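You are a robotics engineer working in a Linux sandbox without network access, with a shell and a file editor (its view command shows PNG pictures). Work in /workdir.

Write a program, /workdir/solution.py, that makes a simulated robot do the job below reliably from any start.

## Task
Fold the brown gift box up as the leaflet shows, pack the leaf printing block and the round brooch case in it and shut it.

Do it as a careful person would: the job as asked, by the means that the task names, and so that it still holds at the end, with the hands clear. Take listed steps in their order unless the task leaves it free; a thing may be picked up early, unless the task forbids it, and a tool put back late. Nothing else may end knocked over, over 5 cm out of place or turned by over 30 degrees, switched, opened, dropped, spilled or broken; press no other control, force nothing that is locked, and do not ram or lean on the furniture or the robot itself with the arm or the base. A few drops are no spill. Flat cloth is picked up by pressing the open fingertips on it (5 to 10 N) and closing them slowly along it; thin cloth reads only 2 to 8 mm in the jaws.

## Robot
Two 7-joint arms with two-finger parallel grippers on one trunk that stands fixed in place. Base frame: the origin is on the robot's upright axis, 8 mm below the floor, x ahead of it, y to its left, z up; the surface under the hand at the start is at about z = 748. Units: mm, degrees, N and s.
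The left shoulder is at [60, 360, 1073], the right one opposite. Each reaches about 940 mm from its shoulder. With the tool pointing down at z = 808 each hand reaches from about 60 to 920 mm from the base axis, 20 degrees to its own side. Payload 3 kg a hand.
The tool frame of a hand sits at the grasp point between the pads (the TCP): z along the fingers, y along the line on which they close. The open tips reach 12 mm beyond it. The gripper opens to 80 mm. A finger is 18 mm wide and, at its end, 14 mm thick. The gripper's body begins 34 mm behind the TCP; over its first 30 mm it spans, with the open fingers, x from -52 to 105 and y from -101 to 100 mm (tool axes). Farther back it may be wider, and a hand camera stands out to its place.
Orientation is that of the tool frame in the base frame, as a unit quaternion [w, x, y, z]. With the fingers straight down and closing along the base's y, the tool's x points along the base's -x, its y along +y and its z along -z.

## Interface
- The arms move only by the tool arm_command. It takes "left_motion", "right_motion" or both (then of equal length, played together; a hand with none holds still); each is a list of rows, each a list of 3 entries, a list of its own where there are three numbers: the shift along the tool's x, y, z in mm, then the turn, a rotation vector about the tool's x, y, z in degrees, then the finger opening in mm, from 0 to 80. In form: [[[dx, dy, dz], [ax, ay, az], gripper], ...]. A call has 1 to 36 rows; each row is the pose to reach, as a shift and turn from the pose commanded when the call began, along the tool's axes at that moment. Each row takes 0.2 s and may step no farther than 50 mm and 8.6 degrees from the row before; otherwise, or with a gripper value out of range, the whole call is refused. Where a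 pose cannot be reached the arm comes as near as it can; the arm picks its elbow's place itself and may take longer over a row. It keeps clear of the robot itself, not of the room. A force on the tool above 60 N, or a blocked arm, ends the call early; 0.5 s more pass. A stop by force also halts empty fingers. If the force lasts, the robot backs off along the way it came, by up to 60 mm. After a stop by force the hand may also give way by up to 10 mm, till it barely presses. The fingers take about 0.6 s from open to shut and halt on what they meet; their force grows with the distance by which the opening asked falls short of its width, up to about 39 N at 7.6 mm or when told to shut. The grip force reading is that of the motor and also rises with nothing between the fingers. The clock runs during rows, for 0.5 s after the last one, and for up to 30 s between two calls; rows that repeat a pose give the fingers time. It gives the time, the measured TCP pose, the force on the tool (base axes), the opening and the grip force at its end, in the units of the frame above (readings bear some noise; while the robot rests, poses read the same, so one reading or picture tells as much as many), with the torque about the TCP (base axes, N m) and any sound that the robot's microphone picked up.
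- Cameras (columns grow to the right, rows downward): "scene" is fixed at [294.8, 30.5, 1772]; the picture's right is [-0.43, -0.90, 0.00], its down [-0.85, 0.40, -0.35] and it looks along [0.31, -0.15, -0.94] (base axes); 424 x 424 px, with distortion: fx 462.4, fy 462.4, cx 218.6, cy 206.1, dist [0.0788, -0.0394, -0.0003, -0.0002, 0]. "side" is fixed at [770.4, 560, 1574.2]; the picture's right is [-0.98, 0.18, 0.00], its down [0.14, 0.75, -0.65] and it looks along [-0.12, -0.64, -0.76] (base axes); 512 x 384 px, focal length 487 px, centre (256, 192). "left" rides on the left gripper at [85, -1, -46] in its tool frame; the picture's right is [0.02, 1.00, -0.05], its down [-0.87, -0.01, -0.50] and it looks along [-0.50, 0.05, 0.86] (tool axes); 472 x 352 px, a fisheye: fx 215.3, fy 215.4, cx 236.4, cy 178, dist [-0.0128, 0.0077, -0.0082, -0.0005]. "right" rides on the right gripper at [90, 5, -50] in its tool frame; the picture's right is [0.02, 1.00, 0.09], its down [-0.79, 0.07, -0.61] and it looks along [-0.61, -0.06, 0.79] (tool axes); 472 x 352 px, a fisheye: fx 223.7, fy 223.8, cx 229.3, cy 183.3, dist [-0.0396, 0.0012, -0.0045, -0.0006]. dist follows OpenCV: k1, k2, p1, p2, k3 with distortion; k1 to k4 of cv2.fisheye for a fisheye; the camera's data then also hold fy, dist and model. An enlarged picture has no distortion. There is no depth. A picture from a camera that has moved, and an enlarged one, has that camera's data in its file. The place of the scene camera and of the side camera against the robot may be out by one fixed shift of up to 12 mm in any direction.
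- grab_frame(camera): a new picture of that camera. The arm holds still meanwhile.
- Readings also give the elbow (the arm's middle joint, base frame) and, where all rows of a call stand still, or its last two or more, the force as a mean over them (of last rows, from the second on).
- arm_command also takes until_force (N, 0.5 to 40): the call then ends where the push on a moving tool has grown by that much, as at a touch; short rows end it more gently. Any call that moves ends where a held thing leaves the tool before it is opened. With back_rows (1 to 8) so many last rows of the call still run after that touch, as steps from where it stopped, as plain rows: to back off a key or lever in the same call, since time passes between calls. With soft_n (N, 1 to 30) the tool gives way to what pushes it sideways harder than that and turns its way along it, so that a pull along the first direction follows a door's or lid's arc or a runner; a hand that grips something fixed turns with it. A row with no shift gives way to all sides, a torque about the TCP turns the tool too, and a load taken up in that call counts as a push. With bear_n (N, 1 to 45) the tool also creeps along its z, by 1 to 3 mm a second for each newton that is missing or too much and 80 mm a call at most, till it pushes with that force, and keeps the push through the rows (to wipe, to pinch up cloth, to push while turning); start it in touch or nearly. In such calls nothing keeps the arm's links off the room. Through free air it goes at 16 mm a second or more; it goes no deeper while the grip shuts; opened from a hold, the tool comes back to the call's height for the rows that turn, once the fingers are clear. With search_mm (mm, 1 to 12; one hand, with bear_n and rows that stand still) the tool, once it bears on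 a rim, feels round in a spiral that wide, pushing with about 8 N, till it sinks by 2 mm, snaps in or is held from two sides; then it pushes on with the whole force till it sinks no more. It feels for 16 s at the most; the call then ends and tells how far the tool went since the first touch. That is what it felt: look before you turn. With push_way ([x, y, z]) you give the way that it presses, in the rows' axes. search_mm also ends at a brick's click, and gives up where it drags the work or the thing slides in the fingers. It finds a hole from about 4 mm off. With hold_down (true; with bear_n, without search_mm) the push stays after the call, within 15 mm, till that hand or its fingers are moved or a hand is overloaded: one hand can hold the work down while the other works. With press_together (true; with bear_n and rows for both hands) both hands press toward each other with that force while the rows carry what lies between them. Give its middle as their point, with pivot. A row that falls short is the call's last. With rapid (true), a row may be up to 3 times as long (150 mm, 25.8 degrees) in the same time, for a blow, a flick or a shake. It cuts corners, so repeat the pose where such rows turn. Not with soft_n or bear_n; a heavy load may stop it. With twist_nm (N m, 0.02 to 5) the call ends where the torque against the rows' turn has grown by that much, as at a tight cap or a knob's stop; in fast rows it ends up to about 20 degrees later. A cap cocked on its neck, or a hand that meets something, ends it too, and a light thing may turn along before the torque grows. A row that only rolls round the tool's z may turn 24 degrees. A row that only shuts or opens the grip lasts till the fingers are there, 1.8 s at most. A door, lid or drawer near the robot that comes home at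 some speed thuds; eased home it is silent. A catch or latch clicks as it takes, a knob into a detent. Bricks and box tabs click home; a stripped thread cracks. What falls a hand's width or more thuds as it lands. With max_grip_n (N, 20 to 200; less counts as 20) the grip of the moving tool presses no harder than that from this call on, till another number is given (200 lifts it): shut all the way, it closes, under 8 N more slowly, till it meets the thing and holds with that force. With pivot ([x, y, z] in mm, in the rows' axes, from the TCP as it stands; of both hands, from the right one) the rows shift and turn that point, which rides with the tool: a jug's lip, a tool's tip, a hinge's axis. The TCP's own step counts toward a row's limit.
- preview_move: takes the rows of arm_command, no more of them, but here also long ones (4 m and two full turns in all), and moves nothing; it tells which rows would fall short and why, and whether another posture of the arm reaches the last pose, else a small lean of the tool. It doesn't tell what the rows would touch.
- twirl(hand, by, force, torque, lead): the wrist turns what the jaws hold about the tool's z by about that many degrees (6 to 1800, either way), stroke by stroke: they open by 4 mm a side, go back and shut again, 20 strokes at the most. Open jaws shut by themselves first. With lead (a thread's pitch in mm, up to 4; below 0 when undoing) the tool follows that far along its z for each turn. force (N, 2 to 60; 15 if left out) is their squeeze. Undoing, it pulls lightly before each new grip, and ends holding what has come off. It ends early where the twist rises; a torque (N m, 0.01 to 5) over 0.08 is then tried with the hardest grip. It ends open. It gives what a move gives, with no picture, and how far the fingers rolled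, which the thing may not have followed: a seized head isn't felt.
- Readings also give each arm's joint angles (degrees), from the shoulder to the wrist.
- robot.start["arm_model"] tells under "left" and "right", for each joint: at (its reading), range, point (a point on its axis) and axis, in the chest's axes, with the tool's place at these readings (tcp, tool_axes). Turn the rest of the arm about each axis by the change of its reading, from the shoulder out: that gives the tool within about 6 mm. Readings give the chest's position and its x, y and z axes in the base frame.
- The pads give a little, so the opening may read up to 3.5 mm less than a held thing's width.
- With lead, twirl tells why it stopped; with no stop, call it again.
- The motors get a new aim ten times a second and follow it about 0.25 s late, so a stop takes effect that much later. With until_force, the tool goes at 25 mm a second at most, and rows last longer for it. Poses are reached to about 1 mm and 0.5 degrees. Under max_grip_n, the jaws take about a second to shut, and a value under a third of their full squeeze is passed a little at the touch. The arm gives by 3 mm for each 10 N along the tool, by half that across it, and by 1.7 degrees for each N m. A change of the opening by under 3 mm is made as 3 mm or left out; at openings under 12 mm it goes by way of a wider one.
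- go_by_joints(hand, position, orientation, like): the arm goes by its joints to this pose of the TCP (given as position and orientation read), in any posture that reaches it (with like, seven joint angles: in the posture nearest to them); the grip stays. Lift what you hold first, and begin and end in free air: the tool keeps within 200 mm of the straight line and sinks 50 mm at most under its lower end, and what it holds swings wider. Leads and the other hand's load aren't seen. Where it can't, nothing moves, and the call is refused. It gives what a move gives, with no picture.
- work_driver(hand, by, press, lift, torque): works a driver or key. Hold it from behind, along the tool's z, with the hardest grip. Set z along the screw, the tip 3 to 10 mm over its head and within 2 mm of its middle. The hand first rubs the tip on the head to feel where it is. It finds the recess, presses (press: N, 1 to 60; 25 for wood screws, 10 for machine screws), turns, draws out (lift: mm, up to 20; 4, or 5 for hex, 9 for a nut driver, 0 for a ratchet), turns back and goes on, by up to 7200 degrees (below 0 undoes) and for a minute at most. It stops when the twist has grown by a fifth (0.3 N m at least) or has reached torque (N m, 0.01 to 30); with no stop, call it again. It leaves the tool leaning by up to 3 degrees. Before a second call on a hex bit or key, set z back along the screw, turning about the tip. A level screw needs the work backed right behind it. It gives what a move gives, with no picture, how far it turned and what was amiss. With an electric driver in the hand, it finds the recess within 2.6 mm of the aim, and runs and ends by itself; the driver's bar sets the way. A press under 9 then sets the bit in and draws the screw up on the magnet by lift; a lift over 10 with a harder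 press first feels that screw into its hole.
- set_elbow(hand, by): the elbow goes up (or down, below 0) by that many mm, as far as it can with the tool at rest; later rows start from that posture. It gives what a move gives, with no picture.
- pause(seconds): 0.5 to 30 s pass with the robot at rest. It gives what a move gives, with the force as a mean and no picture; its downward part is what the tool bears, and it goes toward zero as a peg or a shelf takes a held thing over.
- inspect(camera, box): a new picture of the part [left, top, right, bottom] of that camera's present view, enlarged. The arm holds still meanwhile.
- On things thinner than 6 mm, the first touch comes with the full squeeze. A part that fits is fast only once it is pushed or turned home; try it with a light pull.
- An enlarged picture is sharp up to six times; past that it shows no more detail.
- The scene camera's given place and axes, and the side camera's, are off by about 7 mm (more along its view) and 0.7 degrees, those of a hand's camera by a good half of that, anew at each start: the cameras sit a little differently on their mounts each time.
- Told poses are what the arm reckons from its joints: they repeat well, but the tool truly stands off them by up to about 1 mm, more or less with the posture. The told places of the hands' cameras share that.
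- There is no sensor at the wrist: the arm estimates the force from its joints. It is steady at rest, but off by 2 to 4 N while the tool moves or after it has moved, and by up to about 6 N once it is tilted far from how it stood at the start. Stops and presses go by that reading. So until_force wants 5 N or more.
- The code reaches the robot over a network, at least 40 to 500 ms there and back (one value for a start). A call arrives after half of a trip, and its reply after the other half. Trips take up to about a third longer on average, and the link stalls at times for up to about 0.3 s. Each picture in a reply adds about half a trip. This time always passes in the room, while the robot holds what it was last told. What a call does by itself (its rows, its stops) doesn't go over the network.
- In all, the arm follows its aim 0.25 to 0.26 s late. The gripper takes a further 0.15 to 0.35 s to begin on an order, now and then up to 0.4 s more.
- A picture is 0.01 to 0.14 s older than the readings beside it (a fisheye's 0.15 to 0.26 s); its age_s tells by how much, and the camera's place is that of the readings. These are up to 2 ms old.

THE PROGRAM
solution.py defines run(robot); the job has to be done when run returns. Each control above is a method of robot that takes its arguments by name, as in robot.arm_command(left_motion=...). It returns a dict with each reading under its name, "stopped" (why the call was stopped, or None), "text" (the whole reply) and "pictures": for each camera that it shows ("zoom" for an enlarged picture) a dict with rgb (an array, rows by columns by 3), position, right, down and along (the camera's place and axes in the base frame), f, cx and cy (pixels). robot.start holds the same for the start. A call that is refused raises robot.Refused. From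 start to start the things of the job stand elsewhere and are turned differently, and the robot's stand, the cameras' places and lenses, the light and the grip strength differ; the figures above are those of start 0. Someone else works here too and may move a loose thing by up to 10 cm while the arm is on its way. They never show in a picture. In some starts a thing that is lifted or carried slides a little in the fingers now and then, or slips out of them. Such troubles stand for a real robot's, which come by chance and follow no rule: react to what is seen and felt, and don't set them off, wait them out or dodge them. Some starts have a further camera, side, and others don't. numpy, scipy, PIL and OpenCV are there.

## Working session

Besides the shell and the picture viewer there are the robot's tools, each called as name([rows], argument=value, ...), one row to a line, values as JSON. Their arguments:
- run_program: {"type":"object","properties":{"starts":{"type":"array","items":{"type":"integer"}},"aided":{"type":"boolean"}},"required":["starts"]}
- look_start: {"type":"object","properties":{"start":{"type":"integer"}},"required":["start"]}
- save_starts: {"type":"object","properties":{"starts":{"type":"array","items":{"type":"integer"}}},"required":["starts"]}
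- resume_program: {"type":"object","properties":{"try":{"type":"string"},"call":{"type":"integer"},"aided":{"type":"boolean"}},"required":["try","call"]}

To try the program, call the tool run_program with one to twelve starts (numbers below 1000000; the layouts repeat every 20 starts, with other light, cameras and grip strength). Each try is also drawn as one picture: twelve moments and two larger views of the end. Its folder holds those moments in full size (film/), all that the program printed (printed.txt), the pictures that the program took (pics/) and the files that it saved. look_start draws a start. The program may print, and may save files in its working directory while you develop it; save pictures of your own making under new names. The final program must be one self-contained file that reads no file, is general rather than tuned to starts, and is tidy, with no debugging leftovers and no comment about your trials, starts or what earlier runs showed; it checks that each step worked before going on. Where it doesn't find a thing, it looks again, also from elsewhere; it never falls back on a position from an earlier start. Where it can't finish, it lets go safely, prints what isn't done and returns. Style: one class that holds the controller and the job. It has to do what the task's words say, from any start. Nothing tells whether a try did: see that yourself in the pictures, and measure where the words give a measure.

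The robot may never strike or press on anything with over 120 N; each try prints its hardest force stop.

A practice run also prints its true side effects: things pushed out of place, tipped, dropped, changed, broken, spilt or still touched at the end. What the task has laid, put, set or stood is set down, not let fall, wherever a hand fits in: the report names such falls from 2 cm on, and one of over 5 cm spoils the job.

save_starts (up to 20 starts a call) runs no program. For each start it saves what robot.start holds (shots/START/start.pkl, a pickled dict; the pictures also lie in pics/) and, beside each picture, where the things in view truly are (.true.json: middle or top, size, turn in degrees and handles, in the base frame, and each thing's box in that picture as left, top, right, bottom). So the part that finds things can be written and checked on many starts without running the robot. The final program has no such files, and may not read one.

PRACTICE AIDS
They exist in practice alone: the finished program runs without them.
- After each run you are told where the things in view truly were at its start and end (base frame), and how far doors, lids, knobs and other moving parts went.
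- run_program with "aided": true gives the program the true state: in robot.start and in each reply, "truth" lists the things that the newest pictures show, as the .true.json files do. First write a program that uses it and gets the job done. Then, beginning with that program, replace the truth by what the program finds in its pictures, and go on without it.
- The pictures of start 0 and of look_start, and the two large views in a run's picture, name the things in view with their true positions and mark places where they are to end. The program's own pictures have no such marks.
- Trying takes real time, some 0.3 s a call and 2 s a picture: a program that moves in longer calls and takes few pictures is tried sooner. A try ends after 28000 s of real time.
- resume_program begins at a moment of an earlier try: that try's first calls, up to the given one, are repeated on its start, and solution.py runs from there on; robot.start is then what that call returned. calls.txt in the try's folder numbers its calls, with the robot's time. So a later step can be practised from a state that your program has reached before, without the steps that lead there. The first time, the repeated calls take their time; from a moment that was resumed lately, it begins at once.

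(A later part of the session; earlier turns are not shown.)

```bash
cd /workdir && cat dev/src/a_head.py dev/src/b_move.py; cat dev/mk.sh dev/sm.sh dev/lg.sh
```

```text
"""Fold a mailer-style gift box from its flat blank, pack two things in it and shut it.

Places are given in the box frame: its origin lies on the table under the middle of the box's floor,
y points to the front wall, z up. Lengths are in mm, angles in degrees; places on the table's map are x + iy.
"""
import itertools
import re

import cv2
import numpy as np
from scipy import ndimage
from scipy.optimize import least_squares
from scipy.spatial.transform import Rotation

X, Y, Z = np.eye(3)
DOWN = np.diag([-1., 1., -1.])
HANDS = {'left': 1, 'right': -1}    # the sign of y on each hand's own side
TABLE = 740                         # about how high the table is, till it has been seen and felt
TIP = 12.3                          # from the TCP to the fingertips
BROWN = .10                         # warmth from which a pixel counts as card or wood
SET_TIME = 14                       # seconds that a fold is held, so that the crease takes it
KEPT = .59                          # the share of such a fold that the card keeps
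PINCHED = 68                        # the angle at which an end panel is taken between the fingers
SIDES, WINGS = ([(kind, 1), (kind, -1)] for kind in ('side', 'wing'))

# How far a panel's crease is from the middle and how wide the panel is; for walls also the y to lift at and to push at.
ENDS = {'inner': (134, 52), 'flap': (283.7, 41)}
WALLS = {'side': (76.5, 49.5, -10, 30), 'wing': (72, 41.2, -220, -240)}
SHOULDER = {'left': 60 + 360j, 'right': 60 - 360j}
HAND_BALLS = [(0, y, -62, 40) for y in (-70, -25, 25, 70)] + [(80, 0, -62, 34), (0, 0, -125, 52), (0, 0, -195, 62)]

# For each of the goods: its place in the tray, the hand's roll and opening for it, and how it is told in a picture.
GOODS = {'block': {'place': 5 + 18j, 'roll': 0, 'opening': 61, 'channels': (3, -2, 0), 'likeness': .6},
         'case': {'place': -13 - 42j, 'roll': -90, 'opening': 70, 'channels': (3.5, 0, -2.5), 'likeness': .74}}

# What a stage needs around the box: half the outline of the zone that the hands sweep, a place that must be
# on the table, the left wrist's farthest place and the wrists' places nearest to the right shoulder.
TRAY_STAGE = ((232j, 75 + 225j, 145 + 150j, 166 + 75j, 166 - 60j, 145 - 150j, 125 - 265j, 65 - 335j, -335j),
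              -138 - 45j, 60 + 42j, (-100 - 95j, -95 + 90j))
LID_STAGE = ((130j, 110 + 125j, 120, 125 - 140j, 156 - 200j, 156 - 290j, 110 - 400j, 110 - 520j, -520j),
             -125 - 230j, -85j, (-89 - 285j,))


def vec(*parts):
    return np.array(parts, float)


def sin(angle):
    return np.sin(np.radians(angle))


def cos(angle):
    return np.cos(np.radians(angle))


def heading(way):
    return np.degrees(np.arctan2(way[1], way[0]))


def wrap(angle):
    return (angle + 180) % 360 - 180


def unit(v):
    return v / (np.linalg.norm(v, axis=-1, keepdims=True) + 1e-9)


def rot(axis, angle=1.):
    return Rotation.from_rotvec(np.asarray(axis, float) * angle, degrees=True).as_matrix()


def turn_between(first, second):
    return Rotation.from_matrix(first.T @ second).as_rotvec(degrees=True)


def tool(yaw=0., lean_x=0., lean_y=0.):
    """Fingers down, rolled by yaw, with the wrist leaning toward +x and +y."""
    return rot(Y, lean_x) @ rot(X, -lean_y) @ rot(Z, yaw) @ DOWN


def placed(pose, points):
    """Box-frame points in the base frame, for a box at pose = (x, y, z, yaw)."""
    return np.asarray(points, float) @ rot(Z, pose[3]).T + pose[:3]


def flat(points):
    return points[..., 0] + 1j * points[..., 1]


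def lifted(place, z):
    return vec(place.real, place.imag, z)


def outside(places, half_length, half_width):
    """About how far places are outside a rectangle round the origin."""
    return np.maximum(abs(places.real) - half_length, abs(places.imag) - half_width)


def blank_panels():
    """The blank's pattern: for each panel its parent, a point on its crease, the crease's axis and its outline."""
    def whole(*half):
        return list(half) + [(-x, y) for x, y in half[::-1]]

    def mirrored(sx, sy, *points):
        return [(sx * x, sy * y) for x, y in points]

    panels = {
        'floor': (None, (0, 0), X, whole((76.5, -81.5), (76.5, 81.5))),
        'front': ('floor', (0, 81.5), X, whole((78, 81.5), (78, 130.5))),
        'top': ('front', (0, 130.5), X, whole((74, 130.5), (74, 137.5))),
        'inner': ('top', (0, 137.5), X, whole((74, 137.5), (71.3, 186))),
        'back': ('floor', (0, -81.5), -X, whole((75.5, -81.5), (75.5, -130.5))),
        'lid': ('back', (0, -130.5), -X, whole((73, -130.5), (73, -283.7))),
        'flap': ('lid', (0, -283.7), -X, whole((67.5, -283.7), (55.8, -324.2))),
    }
    for s in (1, -1):
        panels['tab', s] = ('inner', (0, 186), X, mirrored(s, 1, (24, 186), (59, 186), (58, 188.8), (25, 188.8)))
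        panels['side', s] = ('floor', (s * 76.5, 0), -s * Y,
                             mirrored(s, 1, (76.5, -78.3), (126, -78.3), (126, 78.3), (76.5, 78.3)))
        panels['wing', s] = ('lid', (s * 72, 0), -s * Y, mirrored(
            s, -1, (113.2, 181.5), (113.2, 261.2), (72, 277.4), (72, 134.5), (85, 140.3), (97, 152.7)))
        for e, end in ((1, 139.5), (-1, 134.4)):
            panels['ear', s, e] = (('side', s), (0, e * 78.3), e * X, mirrored(
                s, e, (79, 78.3), (124.2, 78.3), (124.2, end - 21), (114.3, end), (79, end)))
    return panels


PANELS = blank_panels()


def shape(folds):
    """Each panel's corners (at mid thickness) and normal in the box frame, with the creases bent as in folds."""
    frames = {None: (np.eye(3), vec(0, 0, 1.5))}
    panels = {}
    for name, (parent, crease, axis, outline) in PANELS.items():
        turn, shift = frames[parent]
        if folds.get(name):
            bent = turn @ rot(axis, folds[name])
            turn, shift = bent, shift + (turn - bent) @ vec(*crease, 0)
        frames[name] = turn, shift
        panels[name] = np.array(outline) @ turn[:, :2].T + shift, turn[:, 2]
    return panels


def good_face(name):
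    """How bright the top of one of the goods is, in cells of 2 mm, and how much each cell counts."""
    x, y = np.mgrid[-52:53:2, -52:53:2]
    if name == 'block':
        leaf = (abs(x + 1) < 27) & (abs(y) < np.minimum(2.5 + (x + 28) / 4, 12.5))
        layers = ((abs(x) < 38.5) & (abs(y) < 23.5)) - 1.4 * leaf, (abs(x) < 44) & (abs(y) < 29)
    else:
        radius = np.hypot(x, y)
        layers = (radius > 27) + .5 * (abs(radius - 14) < 2.5), radius < 33
    return cv2.GaussianBlur(np.dstack(layers).astype('f4'), (0, 0), 1.3)


def steady_pushes():
    """Arcs along which the flat blank follows two fingertips that push on one of its edges.

    Each is (the place on the edge, the way into the card, the opening, the blank's shifts, its turns).
    """
    middle, gyration = -62j, 150
    edges = [(-324.2j, 1j, 70), (188.8j, -1j, 70)]
    edges += [(s * x + 1j * y, -s, opening) for s in (1, -1) for x, y, opening in ((125, -55, 80), (125, 55, 80), (113.2, -221, 40))]
    for (place, way, opening), slant, offset in itertools.product(edges, (-.25, 0, .25), (-.33, .001, .33)):
        force = way * np.exp(1j * slant)
        bend = (np.conj(place + 1j * way * offset * opening - middle) * force).imag / gyration ** 2
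        for length in (12, 25, 45, 70, 100, 140, 190):
            turns = np.exp(1j * bend * np.linspace(0, length, 4))
            yield place, way, opening, middle * (1 - turns) + force * (turns - 1) / (1j * bend), turns


class GiftBoxJob:
    def __init__(self, robot):
        self.robot = robot
        self.reading = robot.start
        self.aim = {hand: (*self.measured(hand), min(80., robot.start[hand + '_width'])) for hand in HANDS}
        self.lens = {hand: self.study_lens(hand) for hand in HANDS}
        self.mount_error = {hand: np.zeros(6) for hand in HANDS}
        self.white = {}
        self.box = vec(0, 0, TABLE, 0)  # x, y, table height, yaw
        self.folds = {}
        self.clicks = 0
        self.elbows = dict.fromkeys(HANDS, 0)
        self.pinning = set()            # the hands that hold the card down

    # ---------------------------------------------------------------- moving

    def measured(self, hand):
        w, x, y, z = self.reading[hand + '_orientation']
        return vec(*self.reading[hand + '_position']), Rotation.from_quat([x, y, z, w]).as_matrix()

    def force(self, hand):
        """The force on a hand in the box's axes."""
        return vec(*self.reading[hand + '_wrist_force']) @ rot(Z, self.box[3])

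    def spot(self, hand, part=(0, 0, TIP)):
        """Where a point of the hand is in the box frame."""
        position, turn = self.measured(hand)
        return (position + turn @ part - self.box[:3]) @ rot(Z, self.box[3])

    def key(self, place, turn, opening, part=(0, 0, TIP)):
        """The hand pose that puts the tool-frame point `part` on a place in the box frame."""
        return placed(self.box, vec(*place) - turn @ part), rot(Z, self.box[3]) @ turn, opening

    def take(self, reply):
        self.reading = reply
        self.clicks += sum(line.count('click') for line in reply['text'].splitlines() if 'heard' in line)

    def wait(self, seconds):
        self.take(self.robot.pause(seconds=seconds))

    def rows(self, hand, keys, step=30., swing=6.):
        """Poses from the present aim through the keys, at most step mm and swing degrees apart."""
        position, turn, _ = self.aim[hand]
        rows = []
        for goal, goal_turn, opening in keys:
            change = turn_between(turn, goal_turn)
            count = int(np.ceil(max(1, np.linalg.norm(goal - position) / step, np.linalg.norm(change) / swing)))
            rows += [(position + (goal - position) * t, turn @ rot(change, t), opening)
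                     for t in np.arange(1, count + 1) / count]
            position, turn = goal, goal_turn
        return rows

    def play(self, paths, may_stop=False, **options):
        """Run rows for one hand or both. Returns why they stopped early, if that was allowed."""
        jolts = 0
        for _ in range(12):
            if not any(paths.values()):
                return None
            motions = {}
            for hand, rows in paths.items():
                position, turn, _ = self.aim[hand]
                motions[hand + '_motion'] = [
                    [((p - position) @ turn).round(3).tolist(), turn_between(turn, r).round(3).tolist(), float(opening)]
                    for p, r, opening in rows[:36]]
            self.take(self.robot.arm_command(**motions, **options))
            self.aim.update({hand: rows[:36][-1] for hand, rows in paths.items()})
            stopped, wanted = self.reading['stopped'], dict(self.aim)
            short = re.search(r'(left|right) hand out of reach.*?row (\d+).*short by ([\d.]+) mm', self.reading['text'])
            if stopped:
                self.aim = {hand: (*self.measured(hand), wanted[hand][2]) for hand in HANDS}
                if may_stop:
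                    return stopped
                jolts += 'held thing left' not in stopped
                if jolts > 2:
                    raise RuntimeError(stopped)
                # A jolt, or card that slides between the fingers, stops both arms: take up their aims again and go on.
                row = re.search(r'row (\d+)', stopped)
                done = int(row.group(1)) - 1 if row else min(36, *map(len, paths.values())) - 1
            elif short:
                self.aim.update({hand: (*self.measured(hand), wanted[hand][2]) for hand in paths})
                if float(short.group(3)) > 12:
                    raise RuntimeError(short.group(0))
                done = int(short.group(2))
            else:
                paths = {hand: rows[36:] for hand, rows in paths.items()}
                continue
            length = len(next(iter(paths.values())))
            paths = {hand: paths.get(hand, [wanted[hand]] * length)[done:] for hand in (HANDS if stopped else paths)}
            paths = {hand: self.rows(hand, rows[:1], 7, 8) + rows[1:] for hand, rows in paths.items()}
            length = max(map(len, paths.values()))
            paths = {hand: rows[:1] * (length - len(rows)) + rows for hand, rows in paths.items()}
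        raise RuntimeError('a pose stays out of reach')

    def move(self, hand, keys, step=30., swing=6., **options):
        return self.play({hand: self.rows(hand, keys, step, swing)}, **options)

    def touch(self, hand, key, force=6):
        """Go slowly toward a pose till the hand meets something; tells whether it did."""
        return bool(self.move(hand, [key], 4, may_stop=True, until_force=force))

    def shifted(self, hand, shift):
        """The present aim, moved along the box's axes."""
        position, turn, opening = self.aim[hand]
        return position + rot(Z, self.box[3]) @ shift, turn, opening

    def grip(self, hand, opening, **options):
        self.move(hand, [(*self.aim[hand][:2], opening)] * 3, **options)

    @staticmethod
    def easy_roll(hand, position):
        """The roll at which the wrist's last joint is in the middle of its range."""
        return np.angle(flat(position) - SHOULDER[hand], True) - 45 * HANDS[hand]

    def eased(self, hand, key):
        """A pose, leant about its TCP as far as it takes to keep the wrist from crowding the shoulder."""
        position, turn, opening = key
        wrist = position - 210 * turn[:, 2]
        out = flat(wrist) - SHOULDER[hand]
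        lack = 72 + np.sqrt(max(0, 200 ** 2 - (wrist[2] - self.box[2] - 337) ** 2)) - abs(out)
        return position, rot(unit(vec(-out.imag, out.real, 0)), np.degrees(max(lack, 0) / 200)) @ turn, opening

    def route(self, hand, key, height=110.):
        """Rows that rise, cross over and come down on a pose, rolling the way that the wrist allows."""
        def raised(pose):
            position, turn, _ = pose
            lean = unit(np.cross(-Z, turn[:, 2])) * np.degrees(np.arccos(min(1, -turn[2, 2])))
            middle = self.easy_roll(hand, position)
            roll = middle + wrap(heading((rot(lean).T @ turn @ DOWN)[:, 0]) - middle)
            rise = max(0, self.box[2] + height - position[2])
            return vec(*position + rise * vec(*-turn[:2, 2], 1), *lean, roll)

        start, goal = raised(self.aim[hand]), raised(key)
        count = int(np.ceil(max(1, np.linalg.norm((goal - start)[:3]) / 36, np.linalg.norm((goal - start)[3:]) / 8)))
        keys = [(start[:3], *self.aim[hand][1:])]
        for t in np.arange(1, count + 1) / count:
            # Changing height at the high end keeps the hand under the other arm's wrist.
            early = t * (1 - t) * np.clip((start[2] - goal[2]) / 100, -.8, .8)
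            at = start + (goal - start) * (t + early * vec(-1, -1, 1, 1, 1, 1, 0))
            keys.append((at[:3], rot(at[3:6]) @ tool(at[6]), key[2]))
        keys += [(key[0] + (goal[:3] - key[0]) * share, *key[1:]) for share in (.6, .35, .18, .06, 0)]
        rows = self.rows(hand, keys, 45, 8.5)
        return self.rows(hand, [self.eased(hand, row) for row in rows], 46, 8.55)

    def travel(self, hand, key, height=110.):
        if hand in self.pinning:
            self.pinning.remove(hand)
            self.move(hand, [self.shifted(hand, 22 * Z)], 6)
            position, turn, opening = self.aim[hand]
            self.move(hand, [(position - 70 * turn[:, 2], turn, opening)])
        try:
            self.play({hand: self.route(hand, key, height)})
        except RuntimeError as trouble:
            if 'out of reach' not in str(trouble):
                raise
            self.take_posture(hand, self.parked(hand), 0)
            self.swing_elbow(hand, self.elbows[hand])
            self.play({hand: self.route(hand, key, height)})

    def arm_chain(self, hand, joints):
        """For these joint angles, a point on each joint's axis followed by the TCP, and the tool's orientation."""
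        model = self.robot.start['arm_model'][hand]
        turn, shift, points = np.eye(3), vec(*self.robot.start['chest position']), []
        for point, axis, change in zip(model['point'], model['axis'], np.subtract(joints, model['at'])):
            points.append(turn @ point + shift)
            turn = turn @ rot(axis, change)
            shift = points[-1] - turn @ point
        return points + [turn @ model['tcp'] + shift], turn @ np.transpose(model['tool_axes'])

    def elbow_swing(self, hand, joints):
        """By how many degrees these joint angles swing the elbow outward from straight up."""
        points, _ = self.arm_chain(hand, joints)
        along, upper = unit(points[5] - points[0]), points[3] - points[0]
        aside = unit(np.cross(Z, along))
        return HANDS[hand] * heading((upper @ np.cross(along, aside), upper @ aside))

    def take_posture(self, hand, key, swing):
        """Go by the joints to a pose, with the elbow swung outward by that angle."""
        def misses(joints):
            points, reached = self.arm_chain(hand, joints)
            return np.r_[points[7] - position, 3 * turn_between(reached, turn),
                         self.elbow_swing(hand, joints) - swing, (joints - near) / 50]

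        position, turn, _ = key
        near = vec(*self.reading[hand + '_joint angles'])
        if swing == 0:
            out = flat(position - 210 * turn[:, 2]) - SHOULDER[hand]
            roll = wrap(heading(-turn[:, 0]) - self.easy_roll(hand, position))
            near = vec(-HANDS[hand] * np.angle(out, True), (abs(out) - 500) / 5.5, 0, 130, 0, 50, HANDS[hand] * roll - 45)
        elif abs(near[1]) < 8:
            # With the upper arm upright, the shoulder could turn either way: this way leaves its joints more room.
            near[:3] = near[0] + near[2] - 90, 14, 90
        self.take(self.robot.go_by_joints(hand=hand, position=position.tolist(), like=least_squares(misses, near).x.tolist(),
                                          orientation=np.roll(Rotation.from_matrix(turn).as_quat(), 1).tolist()))
        if self.reading['stopped']:
            self.aim = {each: (*self.measured(each), self.aim[each][2]) for each in HANDS}
            raise RuntimeError(self.reading['stopped'])
        self.aim[hand] = position, turn, self.aim[hand][2]

    def swing_elbow(self, hand, wanted=0):
        """Bring the elbow, which drifts as the hand moves about, to an angle. Swung out, the forearms clear each other."""
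        joints = self.reading[hand + '_joint angles']
        now, twisted = self.elbow_swing(hand, joints), wanted == 0 and abs(joints[2]) > 60
        for swing in np.linspace(wanted, now, int(max(abs(wanted - now) / 15 + .75, twisted)), endpoint=False)[::-1]:
            self.take_posture(hand, self.aim[hand], swing)

    def travel_both(self, keys, height=110.):
        paths = {hand: self.route(hand, key, height) for hand, key in keys.items()}
        length = max(map(len, paths.values()))
        self.play({hand: rows + rows[-1:] * (length - len(rows)) for hand, rows in paths.items()})

    def parked(self, hand):
        return self.lookout(hand, (30, 400 * HANDS[hand], 340), -90 * HANDS[hand], 0, 530)

    def park(self, hand, swing=0):
        """Take a hand aside, and set the swing of the elbow for the work to come."""
        self.travel(hand, self.parked(hand))
        self.elbows[hand] = swing
        self.swing_elbow(hand)
        self.swing_elbow(hand, swing)

#!/bin/sh
# mk.sh [RUNDIR CALL FROM [TO]]
cd /workdir; cat dev/src/*.py dev/dbg.py dev/m2.py > solution.py
[ -n "$2" ] && echo "RESUME=('$1',$2); FROM='$3'; TO='$4'" >> solution.py
python3 -m py_compile solution.py
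#!/bin/sh
# sm.sh RUN : one-glance summary of each start
for d in /workdir/runs/$1*; do echo "== ${d##*/} $(tail -1 $d/printed.txt | cut -c1-150)"; grep ' STEP' $d/log.txt | awk '{printf "%s:%s ", substr($4,1,12), $1}' | sed 's/[()"]//g'; echo; grep -o 'leant on something, up to [0-9]*\|GAP[-0-9]*\|LOW[-0-9]*\|LIM[0-9]\|out of reach\|held thing' $d/log.txt | sed 's/GAP\(1\|2\)[0-9]/GAP\1x/' | sort | uniq -c | tr -s ' ' | tr '\n' ';'; echo " lifts $(grep -c LAG $d/log.txt)"; done
#!/bin/sh
# lg.sh RUNDIRPREFIX from to [all]
awk -v a=${2:-0} -v b=${3:-9999} '$1>=a && $1<=b' /workdir/runs/$1*/log.txt | grep -v '^  ' | grep -v "${4}travel [lr]\[[^=]*w[0-9.]*  *$" | sed 's/  */ /g; s/\[ /[/g; s/\. / /g; s/\.\]/]/g; s/ \]/]/g; s/^\([0-9]*\) [0-9]*s \([a-z_]*\/\)*\([a-z_]*\)/\1 \3/; s/ {}//g; s/FIT [a-z_/]*/FIT/; s/hand out of reach, approached as far as the arm can/OOR/; s/-0 /0 /g; s/\.0\([] ]\)/\1/g' | sed "s/the held thing left the tool; the commanded pose is now the measured one/HELD/; s/stopped in row/row/" | cut -c1-${C:-150}
```

```bash
cd /workdir && cat dev/src/e_fold.py
```

```text
    # ---------------------------------------------------------------- folding

    def hold(self, hand, y, lean=15, opening=80, height=110):
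        """Pin the card to the table at y with two fingertips, the wrist leaning to the hand's own side."""
        own = HANDS[hand]

        def at(z):
            return self.key((0, y, z), tool(-90 * own, 0, lean * own), opening, (9, 0, TIP))

        self.travel(hand, self.key((0, y + 25 * own, 115), tool(-90 * own, 0, 8 * own), opening), height)
        self.swing_elbow(hand, 38)
        self.travel(hand, at(8))
        self.pinning.add(hand)
        z = -8
        for _ in range(3):
            self.move(hand, [at(z)], 4)
            if self.force(hand)[2] > 34:
                break
            z -= min((38 - self.force(hand)[2]) / 2.1, 8)

    def on_wall(self, lean, z=41):
        """The left hand's pose with its fingertips on the outer edge of the front wall's top."""
        return self.key((0, 83, z), tool(-90, 0, lean), 50, (1, 0, TIP))

    def hold_wall(self):
        """Pin the tray down by its front wall. A hand that leant any farther would squeeze the tray out from under it."""
        self.travel('left', self.key((0, 110, 130), tool(-90), 50))
        self.swing_elbow('left', 45)
        self.travel('left', self.on_wall(26, 57))
        self.pinning.add('left')
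        self.move('left', [self.on_wall(26)], 4)

    def lag(self, hand, way):
        """How far a hand stays behind its aim along a way (base axes); this grows with what it pushes against."""
        return (self.aim[hand][0] - self.measured(hand)[0]) @ unit(way)

    def lift_edge(self, hand, name, effort):
        """Get a panel off the table: push on its cut edge with a finger and lead it up."""
        def pad(out, z):
            return self.key(lifted(along + way * (crease + out), z), *finger)

        def at(angle, push, dz=0.):
            return pad((width - push) * cos(angle) + .9 * sin(angle), 1.5 + (width - push) * sin(angle) - .9 * cos(angle) + dz)

        if name in ENDS:
            way, (crease, width), along, push = 1j * HANDS[hand], ENDS[name], 0, 7.5 + effort
            finger = tool(), 0, (0, -14 * HANDS[hand], TIP)
        else:
            way, (crease, width, y, _) = name[1], WALLS[name[0]]
            along, push = 1j * y, 9 + effort
            beyond = [(way * (crease + width + out), y + dy, 0) for out, dy in ((14, -70), (120, 10), (120, -50))]
            wrist, *body = flat(placed(self.box, beyond))
            # The back of a finger reaches deeper than its pad, but then the hand needs more room.
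            if 265 < abs(wrist - SHOULDER[hand]) < 770 and self.room(np.array(body)).min() > -5:
                finger = tool(90, -.7 * way, -22), 0, (9, 14 * way, TIP)
            else:
                finger, push = (tool(90, 2.5 * way, -22), 80, (9, -40 * way, TIP)), push + 3
        self.travel(hand, at(0, -5, 4))
        self.move(hand, [at(0, -5, -2.5)], 2.5)
        # A fingertip that slides away from the robot digs in, so it may hardly bear on the table.
        sink = self.lag(hand, -Z) - 2.5 - np.interp(way.real, (-1, 0, 1), (.3, .7, 2.1))
        self.move(hand, [at(0, -5, sink), at(0, -1, sink), at(0, 3, sink), at(1, .7 * push, sink)]
                  + [at(angle, push - abs(angle - 16) / 25) for angle in range(4, 61, 4)], 3.5)
        self.move(hand, [pad(.64 * width + 6, .77 * width + 7), pad(.77 * width + 12, .64 * width + 11)], 8)
        self.folds[name] = 14

    def fold_wall(self, name, top, hand='right'):
        """Push a side or a wing over to the angle top and keep it there while its crease takes the set."""
        def at(angle, gap=0.):
            if angle > 90:
                out, z = (width - 10) * cos(angle), (width - 10) * sin(angle)
            else:
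                out, z = width * cos(angle) + gap - 2 * min(1, (90 - angle) / 30), max(6.4, width * sin(angle) - 10)
            place = side * (crease + out + 1.5 * sin(angle)), y, z + 1.5 - 1.5 * cos(angle)
            return self.eased(hand, self.key(place, tool(90, 0, -19), 76, (9, -38 * side, TIP)))

        side, (crease, width, _, y) = name[1], WALLS[name[0]]
        self.travel(hand, at(self.folds[name], 9))
        self.move(hand, [at(angle) for angle in np.linspace(self.folds[name], top, 18)])
        self.wait(SET_TIME + 4)
        self.move(hand, [at(angle) for angle in np.linspace(top, .45 * top, 7)])
        self.folds[name] = top * KEPT

    def lift_panels(self, hand, names, eye):
        """Lift panels till a look from above y = eye shows that they all stand off the table."""
        for effort in (0, 1.5, 0, 3, 1, -1.5, 2, 0, 3.5, 1):
            for name in names:
                if self.folds.get(name, 0) < 15:
                    self.lift_edge(hand, name, effort)
                    self.locate(hand, eye, names)
            if all(self.folds[name] >= 15 for name in names):
                return
        raise RuntimeError('a panel does not come off the table')

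    def set_walls(self, names, eye, wanted):
        """Overfold both sides or both wings till they rest at about the wanted angle."""
        for name in names:
            for more in (0, 3, 5):
                self.fold_wall(name, wanted / KEPT + more)
                self.locate('right', eye, names)
                if self.folds[name] > wanted - 4.5:
                    break
            if self.folds[name] < wanted - 15:
                raise RuntimeError(f'a {name[0]} does not stay up')

    def fold_sides(self):
        self.hold('left', 62, 22)
        self.locate('right', -225)
        self.lift_panels('right', SIDES, -225)
        self.hold('left', 170, 9)
        self.locate('right', -210, SIDES)
        self.set_walls(SIDES, -210, 89.5)

    def turn_ear(self, hand, side):
        """Take an ear between the fingers and roll the hand about the ear's crease."""
        end = HANDS[hand]
        sense, crease, top = side * end, vec(side * 76.8, end * 78.3, 31), 90 / KEPT
        middle = self.easy_roll(hand, placed(self.box, crease)) - self.box[3]
        roll = min((-270, -90, 90, 270), key=lambda r: abs(r + sense * 78 - middle))

        def at(angle, opening, out=0.):
            place = crease + rot(Z, sense * angle) @ vec(0, end * 41, 0) + side * out * X
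            return self.key(place, tool(roll + sense * angle), opening)

        start = self.folds.get(('ear', side, end), 0)
        out = 1 + 35 * cos(self.folds['side', side])
        self.travel(hand, at(start, 40, out + 2))
        self.move(hand, [at(start, 14, out)] * 2 + [at(start, 0, out / 2)] * 4)
        self.move(hand, [at(angle, 0) for angle in np.linspace(start, top, 21)], swing=8.5)
        self.wait(6)
        self.move(hand, [at(angle, 0) for angle in np.linspace(top, 85, 10)], swing=8.5)
        self.grip(hand, 30)
        self.folds['ear', side, end] = 86

    def fold_ears(self, hand):
        ears = [('ear', side, HANDS[hand]) for side in (1, -1)]
        for _ in range(3):
            for ear in ears:
                if self.folds.get(ear, 0) < 50:
                    self.turn_ear(hand, ear[1])
            self.locate(hand, 210 * HANDS[hand], SIDES + ears)
            if all(self.folds[ear] >= 50 for ear in ears):
                return
        raise RuntimeError('an ear does not stay in')

    def fold_back_ears(self):
        self.fold_ears('right')

    def fold_front_ears(self):
        self.hold('right', -168)
        self.locate('left', 210, SIDES)
        self.fold_ears('left')

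    def pinching(self, hand):
        return self.reading[hand + '_width'] > 1

    def pinch_end(self, hand, name):
        """Raise the last panel at the hand's end of the blank and take it between the fingers."""
        def way(angle):
            return vec(0, end * cos(angle), sin(angle))

        def under(angle, along, opening, shift=(0, 0, 0)):
            place = vec(0, end * crease, 1.5) + along * way(angle) + 1.5 * way(angle - 90) + shift
            return self.key(place, tool(0, 0, end * angle * (90 / PINCHED - 1)), opening, (0, end * opening / 2, TIP))

        end, (crease, width) = HANDS[hand], ENDS[name]
        self.locate(hand, end * (crease + 115))
        for _ in range(3):
            self.lift_panels(hand, [name], end * (crease + 115))
            self.travel(hand, under(22, width, width + 8, (0, end * 9, -7)))
            self.move(hand, [under(angle, width, width + 8, -2 * end * Y - 10 * way(90 - angle / 3))
                             for angle in np.linspace(22, PINCHED, 12)])
            self.move(hand, [under(PINCHED, width - 19, 30, 13.5 * way(PINCHED - 90))], 4)
            self.grip(hand, 0)
            if self.pinching(hand):
                return
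            self.locate(hand, end * (crease + 115), [name])
        raise RuntimeError('the end of the blank does not come between the fingers')

    def astride(self, y, z, lean, opening, pad=1):
        """The pose astride the front wall that has the tip of the outer pad (1) or of the inner one (-1) at y, z."""
        return self.key((0, y, z), tool(0, 0, lean), opening, (0, pad * max(opening, 10) / 2, TIP))

    def fold_front(self, hand='left'):
        """Pull the front wall up by the inner wall, then roll its top over the ears from behind."""
        def pulled(wall):
            inner = PINCHED + wall * (1 - PINCHED / 90)
            place = vec(0, 81.5, 1.5) + rot(X, wall) @ (52.5 * Y) + rot(X, inner) @ (33 * Y)
            return self.key(place, tool(0, 0, 90 - inner), 0)

        self.hold('right', -115)
        self.pinch_end(hand, 'inner')
        self.move(hand, [pulled(wall) for wall in np.linspace(0, 90, 16)])
        self.wait(SET_TIME)
        self.move(hand, [pulled(wall) for wall in np.linspace(90, 55, 6)])
        self.grip(hand, 42)
        self.move(hand, [self.astride(*k, 42) for k in ((178, 108, 15), (210, 92, 12), (202, 68, 15))], 15)
        # The inner finger goes along with one point of the card and so keeps the wall short of upright:
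        # pressed on the ears before its top covers them, the wall would wedge the sides apart.
        self.move(hand, [self.astride(*k, 20, 42) for k in ((178, 64), (149, 77), (124, 76), (104.5, 64), (93.5, 46.5))], 5, 3)

    def stroke_down(self, hand, limit):
        """Bring the wall upright and stroke the inner wall down over the ears; back off if that takes more than limit N."""
        for pose in ((41, 10, 42), (37, 9, 42), (34, 9, 42), (30, 8, 37), (27, 7, 37), (23, 5, 33), (20, 3, 33)):
            self.move(hand, [self.astride(85, *pose)], 2.5, 3)
            if self.force(hand)[2] > limit:
                self.move(hand, [self.astride(85, 41, 10, 42), self.astride(92, 44, 30, 42)], 5, 3)
                return False
        return True

    def pinch_wall(self, hand, start, end):
        """Pinch the walls against the ears while the fingertips go from one height to another; tells whether they close up."""
        opening = min(self.reading[hand + '_width'] + 10, 30)
        self.move(hand, [self.astride(84, z, 0, opening) for z in [self.spot(hand)[2]] * 3 + [start] * 2], 2.5)
        self.move(hand, [self.astride(83, z, 0, 0) for z in np.linspace(start, end, 8)])
        self.wait(3)
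        return 7 < self.reading[hand + '_width'] < 13 and self.spot(hand)[2] < 24

    def tuck_front(self, hand='left'):
        """Bring the inner wall down and pinch it: first where it cannot slip off the fingertip, then at its foot."""
        if not any(self.stroke_down(hand, limit) for limit in (22, 26, 32, 38, 44)):
            raise RuntimeError('the ears are in the way of the inner wall')
        self.move('right', [self.shifted('right', 4 * Z)], 4)
        self.pinch_wall(hand, 21, 17)
        if not any(self.pinch_wall(hand, z, z + 3) for z in (11, 10, 9)):
            raise RuntimeError('the inner wall does not come down over the ears')
        self.box[:3] = placed(self.box, (self.spot(hand)[1] - 78) * Y)

    def lock_front(self, hand='left'):
        """Press on the wall's top with the palm till both tabs click home; a pinch brings tabs that miss over their slots."""
        def inner_pad(*pose):
            return self.astride(*pose, pad=-1)

        self.move(hand, [inner_pad(73, 10, 0, 0)] + [inner_pad(73, 10, 0, 13)] * 4, 4)
        for more, opening, pinch_z in ((0, 13, -1), (2, 13, -4), (4, 15, 3), (5, 12, -2), (6, 16, 7), (6, 13, 7)):
            for y, z, lean in ((75, 2, -2), (76, -1, -4), (77, -5, -6), (78, -8, -8), (78, -10 - more, -10)):
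                if self.force(hand)[2] < 36:
                    self.move(hand, [inner_pad(y, z, lean, opening)], 2)
            self.wait(5)
            if self.clicks >= 2:
                break
            self.move(hand, [inner_pad(73, pinch_z, 0, width) for width in (opening, 0, 0, 0, 0, 0, 13, 13, 13, 13)], 2)
        else:
            raise RuntimeError('the tabs do not click')
        self.move(hand, [inner_pad(73, 8, 0, opening)] + [inner_pad(63, 8, 0, 30)] * 3, 4)
        self.folds.update(dict.fromkeys(['front', 'top', 'inner', ('ear', 1, 1), ('ear', -1, 1)] + SIDES, 90))

    def carry_tray(self, hand='left'):
        """Pull the tray by its front wall to where both hands reach the lid."""
        goal = self.choose_spot(LID_STAGE)
        self.move(hand, [self.key((0, 78, 25), tool(), 30)])
        self.grip(hand, 4)
        self.park('right', 30)
        self.box = goal
        self.move(hand, [self.key((0, 78, 26), tool(), 4)], 15, 4)
        self.grip(hand, 40)
        self.locate('right', -340)

    def by_flap(self, wall, lid, flap):
        """The pose of the hand that pinches the flap, with back wall, lid and flap rising from the table at these angles."""
        links = ((49, wall), (153.2 + wall / 60, lid), (22, flap))
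        place = vec(0, -81.5, 1.5) + sum(length * vec(0, -cos(angle), sin(angle)) for length, angle in links)
        return self.key(place, tool(0, 0, flap - 90), 0)

    def raise_back(self, hand='right'):
        """Pull the back wall upright by the lid's flap, then lay the lid down again to fold its wings."""
        self.hold('left', -140, 20, 70)
        self.pinch_end(hand, 'flap')
        self.hold_wall()
        way_up = [self.by_flap(wall, wall, PINCHED + wall * (1 - PINCHED / 90)) for wall in (1.5, 2.5, 4, *np.linspace(6, 90, 24))]
        self.move(hand, way_up)
        self.move(hand, way_up[::-1])
        self.move('left', [self.key(vec(0, -81.5, 0) + rot(X, angle) @ vec(0, 166, 52), tool(-90, 0, 25), 80, (1, 0, TIP))
                           for angle in range(0, 34, 2)])
        self.hold('left', -140, 20, 70, 170)
        self.grip(hand, 70)
        self.folds['flap'] = 35
        self.locate(hand, -380, ['flap'])

    def fold_wings(self):
        self.lift_panels('right', WINGS, -400)
        self.hold('left', -140, 20, 42)
        self.locate('right', -400, WINGS)
        self.set_walls(WINGS, -400, 92)

    def fold_flap(self, hand='right'):
        """Fold the flap only so far that it will still spring against the front wall and keep the lid shut."""
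        self.pinch_end(hand, 'flap')
        self.hold_wall()
        self.move(hand, [self.by_flap(1, 1, flap) for flap in np.linspace(PINCHED, 113, 10)])
        self.wait(SET_TIME)

    def stand_lid(self, hand='right'):
        """Pull the back wall up again and crease the lid's hinge, so that the lid stands open off the table."""
        self.move(hand, [self.by_flap(wall, wall, max(113, wall + 49)) for wall in np.linspace(3, 84, 24)])
        self.wait(SET_TIME)
        self.move(hand, [self.by_flap(wall, 84, 133) for wall in np.linspace(80, 38, 10)])
        self.wait(6)
        self.move(hand, [self.by_flap(42, 66, 126)], 10)
        if not self.pinching(hand):
            raise RuntimeError('the flap has slipped out of the fingers')
        self.grip(hand, 40)
        self.move(hand, [self.shifted(hand, (0, 25, 45))])
        self.folds.update(back=40, lid=24, flap=60)
        self.park(hand)

    def roll_lid(self):
        """Roll the lid down with the right hand, one finger backing the wall, while the left tucks the flap in."""
        def behind(y, z, lean):
            return self.key((0, y, z), tool(0, 0, -lean), 80, (0, -40, TIP))

        def on_lid(gape):
            return behind(-83, 41, (gape + 6.5) / 1.04)

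        def in_front(y, z):
            return self.key((0, y, z), tool(-90, 0, 42), 50, (-9, 0, TIP))

        def on_flap(gape, bend):
            _, y, z = vec(0, -81.5, 50.5) + rot(X, gape) @ (153.2 * Y) + rot(X, gape - bend) @ vec(0, 30, 1.5)
            return in_front(y, max(z, 67))

        self.hold_wall()
        self.travel('right', behind(-390, 15, 20))
        self.move('right', [behind(*k) for k in ((-325, 16, 20), (-261, 17, 37), (-186, 29, 54), (-122, 36, 58))] + [on_lid(54)], 8, 4)
        self.move('left', [self.on_wall(42, 45)], 4, 2)
        self.move('right', [on_lid(33)], 4, 2)
        self.pinning.clear()
        self.move('left', [in_front(85, 62), in_front(112, 66), in_front(112, 122)], 8)
        self.move('right', [on_lid(25)], 4, 2)
        self.move('left', [on_flap(25, bend) for bend in range(20, 109, 8)], 3)
        steps = [(gape, min(108, 78 + 2 * gape)) for gape in range(24, 7, -1)]
        self.play({'left': [on_flap(*step) for step in steps], 'right': [on_lid(gape) for gape, _ in steps]})
        self.move('left', [in_front(100, 70)], 6)
        self.move('right', [on_lid(2)], 4, 1)
        self.wait(10)
        self.move('right', [self.shifted('right', (0, -10, 60))], 10)
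        self.folds = {name: 90 for name in PANELS if name[0] != 'tab' and name != 'floor'}

    def shut_lid(self):
        for _ in range(3):
            self.roll_lid()
            self.park('left')
            self.wait(10)
            self.locate('right', -140, ['back', 'lid'], 260)
            if self.folds['back'] + self.folds['lid'] > 172:
                return self.park('right')
        raise RuntimeError('the lid does not stay shut')
```

```bash
cd /workdir && cat dev/src/f_pack.py dev/src/g_job.py; C=170 dev/lg.sh 074_start139 0 9999 | grep -n -i 'pack\|pick\|put\|good' | head -60
```

```text
    # ---------------------------------------------------------------- packing

    def look_for(self, name, likely, hand='left'):
        """Find one of the goods and look at it from straight above: its place and heading in the box frame."""
        for place in (likely, 180 + 200j, -40 + 380j, 120 - 20j, -100 + 60j, 40 + 220j):
            for height in (380, 260, 260, 260):
                roll = self.easy_roll(hand, placed(self.box, lifted(place, 0))) - self.box[3] - 70
                self.travel(hand, self.lookout(hand, lifted(place, height), roll, 12), 200)
                found = self.find_good(self.photograph(hand), name)
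                if not found:
                    break
                if height < 300 and abs(found[0] - place) < 20:
                    return found
                place = found[0]
        raise RuntimeError(f'the {name} is not to be found')

    @staticmethod
    def choose_grip(name, lying):
        """How to take one of the goods: (the fingers' room beside the other one and the tray's walls, the hand's roll)."""
        def room(roll):
            corners = (vec(-9, 0, 9)[:, None] + 1j * (GOODS[name]['opening'] / 2 + vec(0, 7, 14))).ravel()
            fingers = middle + np.r_[corners, -corners] * np.exp(1j * np.radians(roll))
            gaps = [abs(outside(fingers, 76.5, 78)) - 4]
            for other, (place, angle) in lying.items():
                own = (fingers - place) / np.exp(1j * np.radians(angle))
                if other != name:
                    gaps.append(outside(own, 40, 24) if other == 'block' else abs(own) - 28)
            return min(np.min(gaps), 12)

        middle, along = lying[name]
        rolls = [wrap(2 * along + 90) / 2 - 45] if name == 'block' else range(-150, 31, 10)
        roll = max(rolls, key=lambda roll: room(roll) - abs(roll + 80) / 50)
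        return room(roll), roll

    def take_up(self, name, place, roll, hand='left'):
        """Go down over one of the goods, if it still lies there, and grip it. Tells whether it is in the hand."""
        def at(z):
            return self.key(lifted(place, z), tool(roll), GOODS[name]['opening'])

        self.travel(hand, at(105))
        found = self.find_good(self.photograph(hand), name)
        if found and abs(found[0] - place) > 14:
            return False
        self.move(hand, [at(60)], 12)
        if not self.touch(hand, at(-6)) or self.spot(hand)[2] > 15.5:
            return False
        self.move(hand, [at(self.spot(hand)[2] + 7)])
        self.grip(hand, 0)
        return 5 < GOODS[name]['opening'] - self.reading[hand + '_width'] < 26

    def carry_to(self, place, roll, hand='left'):
        """Carry what the hand holds, low except over the tray, and lower it till it stands. Tells whether it is still held."""
        def at(where, z):
            return self.key(lifted(where, z), tool(roll), 0)

        here = self.spot(hand)
        far = here[1] > 150 > place.imag
        keys = [self.shifted(hand, ((45 if far else 73) - here[2]) * Z)]
        keys += [at(place.real + 150j, z) for z in (45, 73) if far] + [at(place, 73)] * 2
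        if not self.move(hand, keys, 14, 6, may_stop=True):
            self.touch(hand, at(place, 0))
        self.wait(1)
        return self.reading[hand + '_width'] > 30

    def pack_one(self, name, place, roll, goal, hand='left'):
        """Bring one of the goods to a goal in the tray; tells whether it was set down there."""
        done = self.take_up(name, place, roll) and self.carry_to(goal, GOODS[name]['roll'])
        if done and self.spot(hand)[2] > 19:
            self.carry_to(place, roll)
            done = False
        self.grip(hand, min(self.reading[hand + '_width'] + 8, 80))
        self.move(hand, [self.shifted(hand, 70 * Z)], 12)
        return done

    def pack_goods(self):
        def clear_of_the_lid(name):
            place, angle = lying[name]
            half = (29, 29) if name == 'case' else abs(rot(Z, angle)[:2, :2]) @ (40, 24)
            return abs(place.real) + half[0] < 66 and -80 + half[1] < place.imag < 66 - half[1]

        set_down, likely = set(), dict.fromkeys(GOODS, 60 + 260j)
        for _ in range(10):
            self.locate('left', 110, ['back', 'lid'], 330)
            lying = {name: self.look_for(name, likely[name]) for name in GOODS}
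            likely = {name: place for name, (place, _) in lying.items()}
            grips = {name: self.choose_grip(name, lying) for name in GOODS}
            loose = [name for name in GOODS if not clear_of_the_lid(name) or name not in set_down and grips[name][0] > 0]
            if not loose:
                return
            name = max(loose, key=lambda name: min(grips[name][0], 4))
            set_down.discard(name)
            beside_case = 15 * (name == 'block' and clear_of_the_lid('case'))
            if self.pack_one(name, lying[name][0], grips[name][1], GOODS[name]['place'] + beside_case):
                set_down.add(name)
                likely[name] = GOODS[name]['place']
        raise RuntimeError('the goods do not go into the tray')

    # ---------------------------------------------------------------- the job

    def let_go(self):
        """Set down what is carried, open the hands and draw them up out of the work."""
        self.pinning.clear()
        self.aim = {hand: (*self.measured(hand), self.aim[hand][2]) for hand in HANDS}
        for hand in ('right', 'left'):
            try:
                if self.reading[hand + '_width'] - self.aim[hand][2] > 30:
                    self.touch(hand, self.shifted(hand, -self.spot(hand)[2] * Z))
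                self.grip(hand, 80, may_stop=True)
                position, turn, opening = self.aim[hand]
                if self.spot(hand)[2] < 250:
                    self.move(hand, [(position + 20 * Z - back * turn[:, 2], turn, opening) for back in (0, 110)], 10)
            except (RuntimeError, self.robot.Refused) as trouble:
                print(f'The {hand} hand could not be drawn back: {trouble}')

    def steps(self):
        return {'finding the blank': (self.survey,),
                'making room for it': (self.push_blank, self.calibrate_cameras),
                'folding the sides': (self.fold_sides,),
                'folding the ears': (self.fold_back_ears, self.fold_front_ears),
                'folding and locking the front wall': (self.fold_front, self.tuck_front, self.lock_front),
                'folding the back wall': (self.carry_tray, self.raise_back),
                'folding the wings and the flap': (self.fold_wings, self.fold_flap, self.stand_lid),
                'packing the block and the case': (self.pack_goods,),
                'shutting the lid': (self.shut_lid,)}

    def run(self):
        to_do = self.steps()
        try:
            for name in list(to_do):
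                for step in to_do[name]:
                    step()
                del to_do[name]
            print('The box is folded, packed and shut.')
        except (RuntimeError, self.robot.Refused) as trouble:
            self.let_go()
            print(f'Stopped: {trouble}. Not done: {", ".join(to_do)}.')


def run(robot):
    GiftBoxJob(robot).run()
193:313 STEP pack_goods 
197:324 GOOD block ((-36+246j), -12) ((-35+245j), -10, 11, 0) 
198:327 GOOD block ((-34+245j), -9) ((-35+245j), -10, 11, 0) 
199:330 GOOD case ((60+278j), 0) ((61+278j), -14, 11, 0) 
200:333 GOOD case ((60+278j), 0) ((61+278j), -14, 11, 0) 
201:336 GOOD block ((-35+245j), -12) ((-35+245j), -10, 11, 0) 
209:344 pack_one l[-11 190.6 114.4] F[0 0 0] w8 
211:350 GOOD block ((-28+225j), -6) ((-26+224j), -8, 11, 0) 
212:353 GOOD block ((-26+223j), -6) ((-26+224j), -8, 11, 0) 
213:356 GOOD case ((60+279j), 0) ((61+278j), -14, 11, 0) 
214:359 GOOD case ((61+279j), 0) ((61+278j), -14, 11, 0) 
215:362 GOOD block ((-28+224j), -9) ((-26+224j), -8, 11, 0) 
224:371 pack_one l[5.1 18 79.4] F[1 0 0] w51.9 
226:377 GOOD block ((5+19j), 0) ((4+18j), -1, 3, 0) 
227:380 GOOD block ((5+18j), 0) ((4+18j), -1, 3, 0) 
228:383 GOOD case ((59+280j), 0) ((60+279j), -14, 11, 0) 
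229:386 GOOD case ((60+279j), 0) ((60+279j), -14, 11, 0) 
230:389 GOOD case ((59+278j), 0) ((60+279j), -14, 11, 0) 
239:398 pack_one l[-12.1 -42.1 79.7] F[1 0 -1] w63.8 
241:404 GOOD block ((5+18j), -3) ((5+19j), -1, 3, 0) 
242:407 GOOD block ((5+18j), -3) ((5+19j), -1, 3, 0) 
243:410 GOOD case ((-13-42j), 0) ((-12-42j), -24, 3, 0) 
244:413 GOOD case ((-12-42j), 0) ((-12-42j), -24, 3, 0) 
```

```bash
cd /workdir && C=170 dev/lg.sh 074_start139 336 346 x; echo; C=170 dev/lg.sh 074_start141 0 9999 | awk '/STEP pack_goods/{p=1} p' | grep -v GOOD | head -50
```

```text
336 GOOD block ((-35+245j), -12) ((-35+245j), -10, 11, 0) 
337 take_up l[-33.6 245.4 60] F[0 1 1] w60.6 
338 touch l[-34.2 245.2 11.4] F[0 0 0] w60.6 
339 take_up l[-33.2 244.7 18] F[1 -1 -1] w60.6 
340 grip l[-33.2 245.2 18.1] F[1 -1 -0] w43.9 
341 carry_to l[-10.8 190.6 44.9] F[0 0 -0] w30 row 7 (left hand): HELD 
342 wait l[-10.7 190.7 44.8] F[0 0 -0] w0 
343 grip l[-10.7 190.7 44.8] F[0 0 -0] w8 
344 pack_one l[-11 190.6 114.4] F[0 0 0] w8 
345 travel l[4.5 11.2 276.1] F[0 -1 0] w80 

334 STEP pack_goods 
336 travel l[-0.2 113.2 126.1] F[0 1 -1] w50 sw48 err[0.1 -10 0.1 -0]
337 travel l[1.5 15 280] F[-3 0 -1] w80 sw46 err[-1.5 7.4 0.1 -0.1]
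342 FIT [497 -132 5] 0.95 35 26 err[0.3 -0.6 0.2 -0.5]
358 take_up l[35.3 269.8 60.3] F[0 0 0] w61 
359 touch l[35.9 269.9 12.8] F[-2 -1 1] w61 
360 take_up l[35.6 269.4 19.5] F[-2 -1 0] w61 
361 grip l[35.6 269.5 19.4] F[-2 -1 1] w48.2 
362 carry_to l[32.5 255.7 45.7] F[0 -1 0] w21.6 row 5 (left hand): HELD 
363 wait l[32.5 255.8 45.6] F[0 -1 0] w0 
364 grip l[32.6 255.8 45.6] F[0 -1 0] w8 
365 pack_one l[32.9 255.6 115.7] F[-1 -1 -1] w8 
368 FIT [497 -131 5] 0.94 38 22 err[0.4 -0.2 0.2 -0.4]
384 take_up l[35.8 266.8 60] F[-2 -1 1] w60.8 
385 touch l[35.5 267.5 13] F[0 -1 3] w60.8 
386 take_up l[34.9 266.9 19.4] F[-1 -1 2] w60.8 
387 grip l[35 266.9 19.4] F[-1 -1 2] w48 
388 carry_to l[23 220.4 44.9] F[-1 -2 2] w29.8 row 11 (left hand): HELD 
389 wait l[23 220.5 44.9] F[-1 -1 2] w0 
390 grip l[23 220.5 44.9] F[-1 -1 2] w8 
391 pack_one l[23.2 220.8 114.9] F[1 0 1] w8 
395 FIT [497 -131 5] 0.91 37 24 err[0.4 -0.2 0.2 -0.6]
411 take_up l[25.6 231.1 59.7] F[-2 -1 0] w60.8 
412 touch l[25.4 230.4 13] F[-1 0 2] w60.8 
413 take_up l[25.2 230.7 19.7] F[0 -1 0] w60.8 
414 grip l[25.1 230.8 19.4] F[-2 0 -0] w48 
415 carry_to l[4.4 18 73.1] F[-1 -1 1] w48 
416 touch l[5 18.9 9.8] F[-1 0 1] w48 
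417 wait l[5 18.8 9.9] F[-2 0 1] w48 
418 grip l[4.4 17.7 10] F[0 0 2] w56 
419 pack_one l[4.6 18.1 79.4] F[-1 0 1] w56 
422 FIT [497 -132 5] 0.97 39 21 err[0.6 -0.2 0.2 -0.6]
438 take_up l[-17.2 368.3 59.9] F[-1 2 1] w70 
439 touch l[-17.5 368.1 13] F[-1 -1 1] w70 
440 take_up l[-15 369 19.9] F[-1 -1 1] w70 
441 grip l[-15.3 368.9 19.8] F[-1 -1 1] w55.8 
442 carry_to l[-12.1 -42.4 73.5] F[-1 0 0] w55.8 
443 touch l[-12.1 -42.6 10.3] F[-1 1 1] w55.8 
444 wait l[-12 -42.6 10.3] F[-1 1 1] w55.8 
445 grip l[-12 -42.6 10.3] F[-1 1 1] w63.8 
446 pack_one l[-12.5 -41.5 79.8] F[-2 1 -1] w63.8 
447 travel l[1.5 16.2 279.7] F[-2 1 -0] w79.8 err[-0.2 0.8 0.2 -0.6]
449 FIT [497 -133 5] 0.93 38 22 err[0.2 -0.3 0.2 -0.3]
461 STEP shut_lid 
462 travel l[0.3 110.7 129.4] F[-1 0 -0] w49.8 err[1.8 -17.4 0.2 -0.4]
466 travel l[0.1 82.6 57.5] F[-1 0 1] w49.8 sw47 err[0.3 -0.3 0.2 -0.3]
467 hold_wall l[0.6 81.2 50.8] F[-1 3 21] w49.8 fw=90
469 roll_lid r[-0.4 -86 72.1] F[0 -1 -0] w80 bw=82 lid=34
470 roll_lid r[-0.6 -62.6 75.5] F[0 -1 -0] w80 Rbe=90 bw=90 lid=35
471 roll_lid l[0.6 82.8 51] F[1 -1 14] w49.8 fw=89
```

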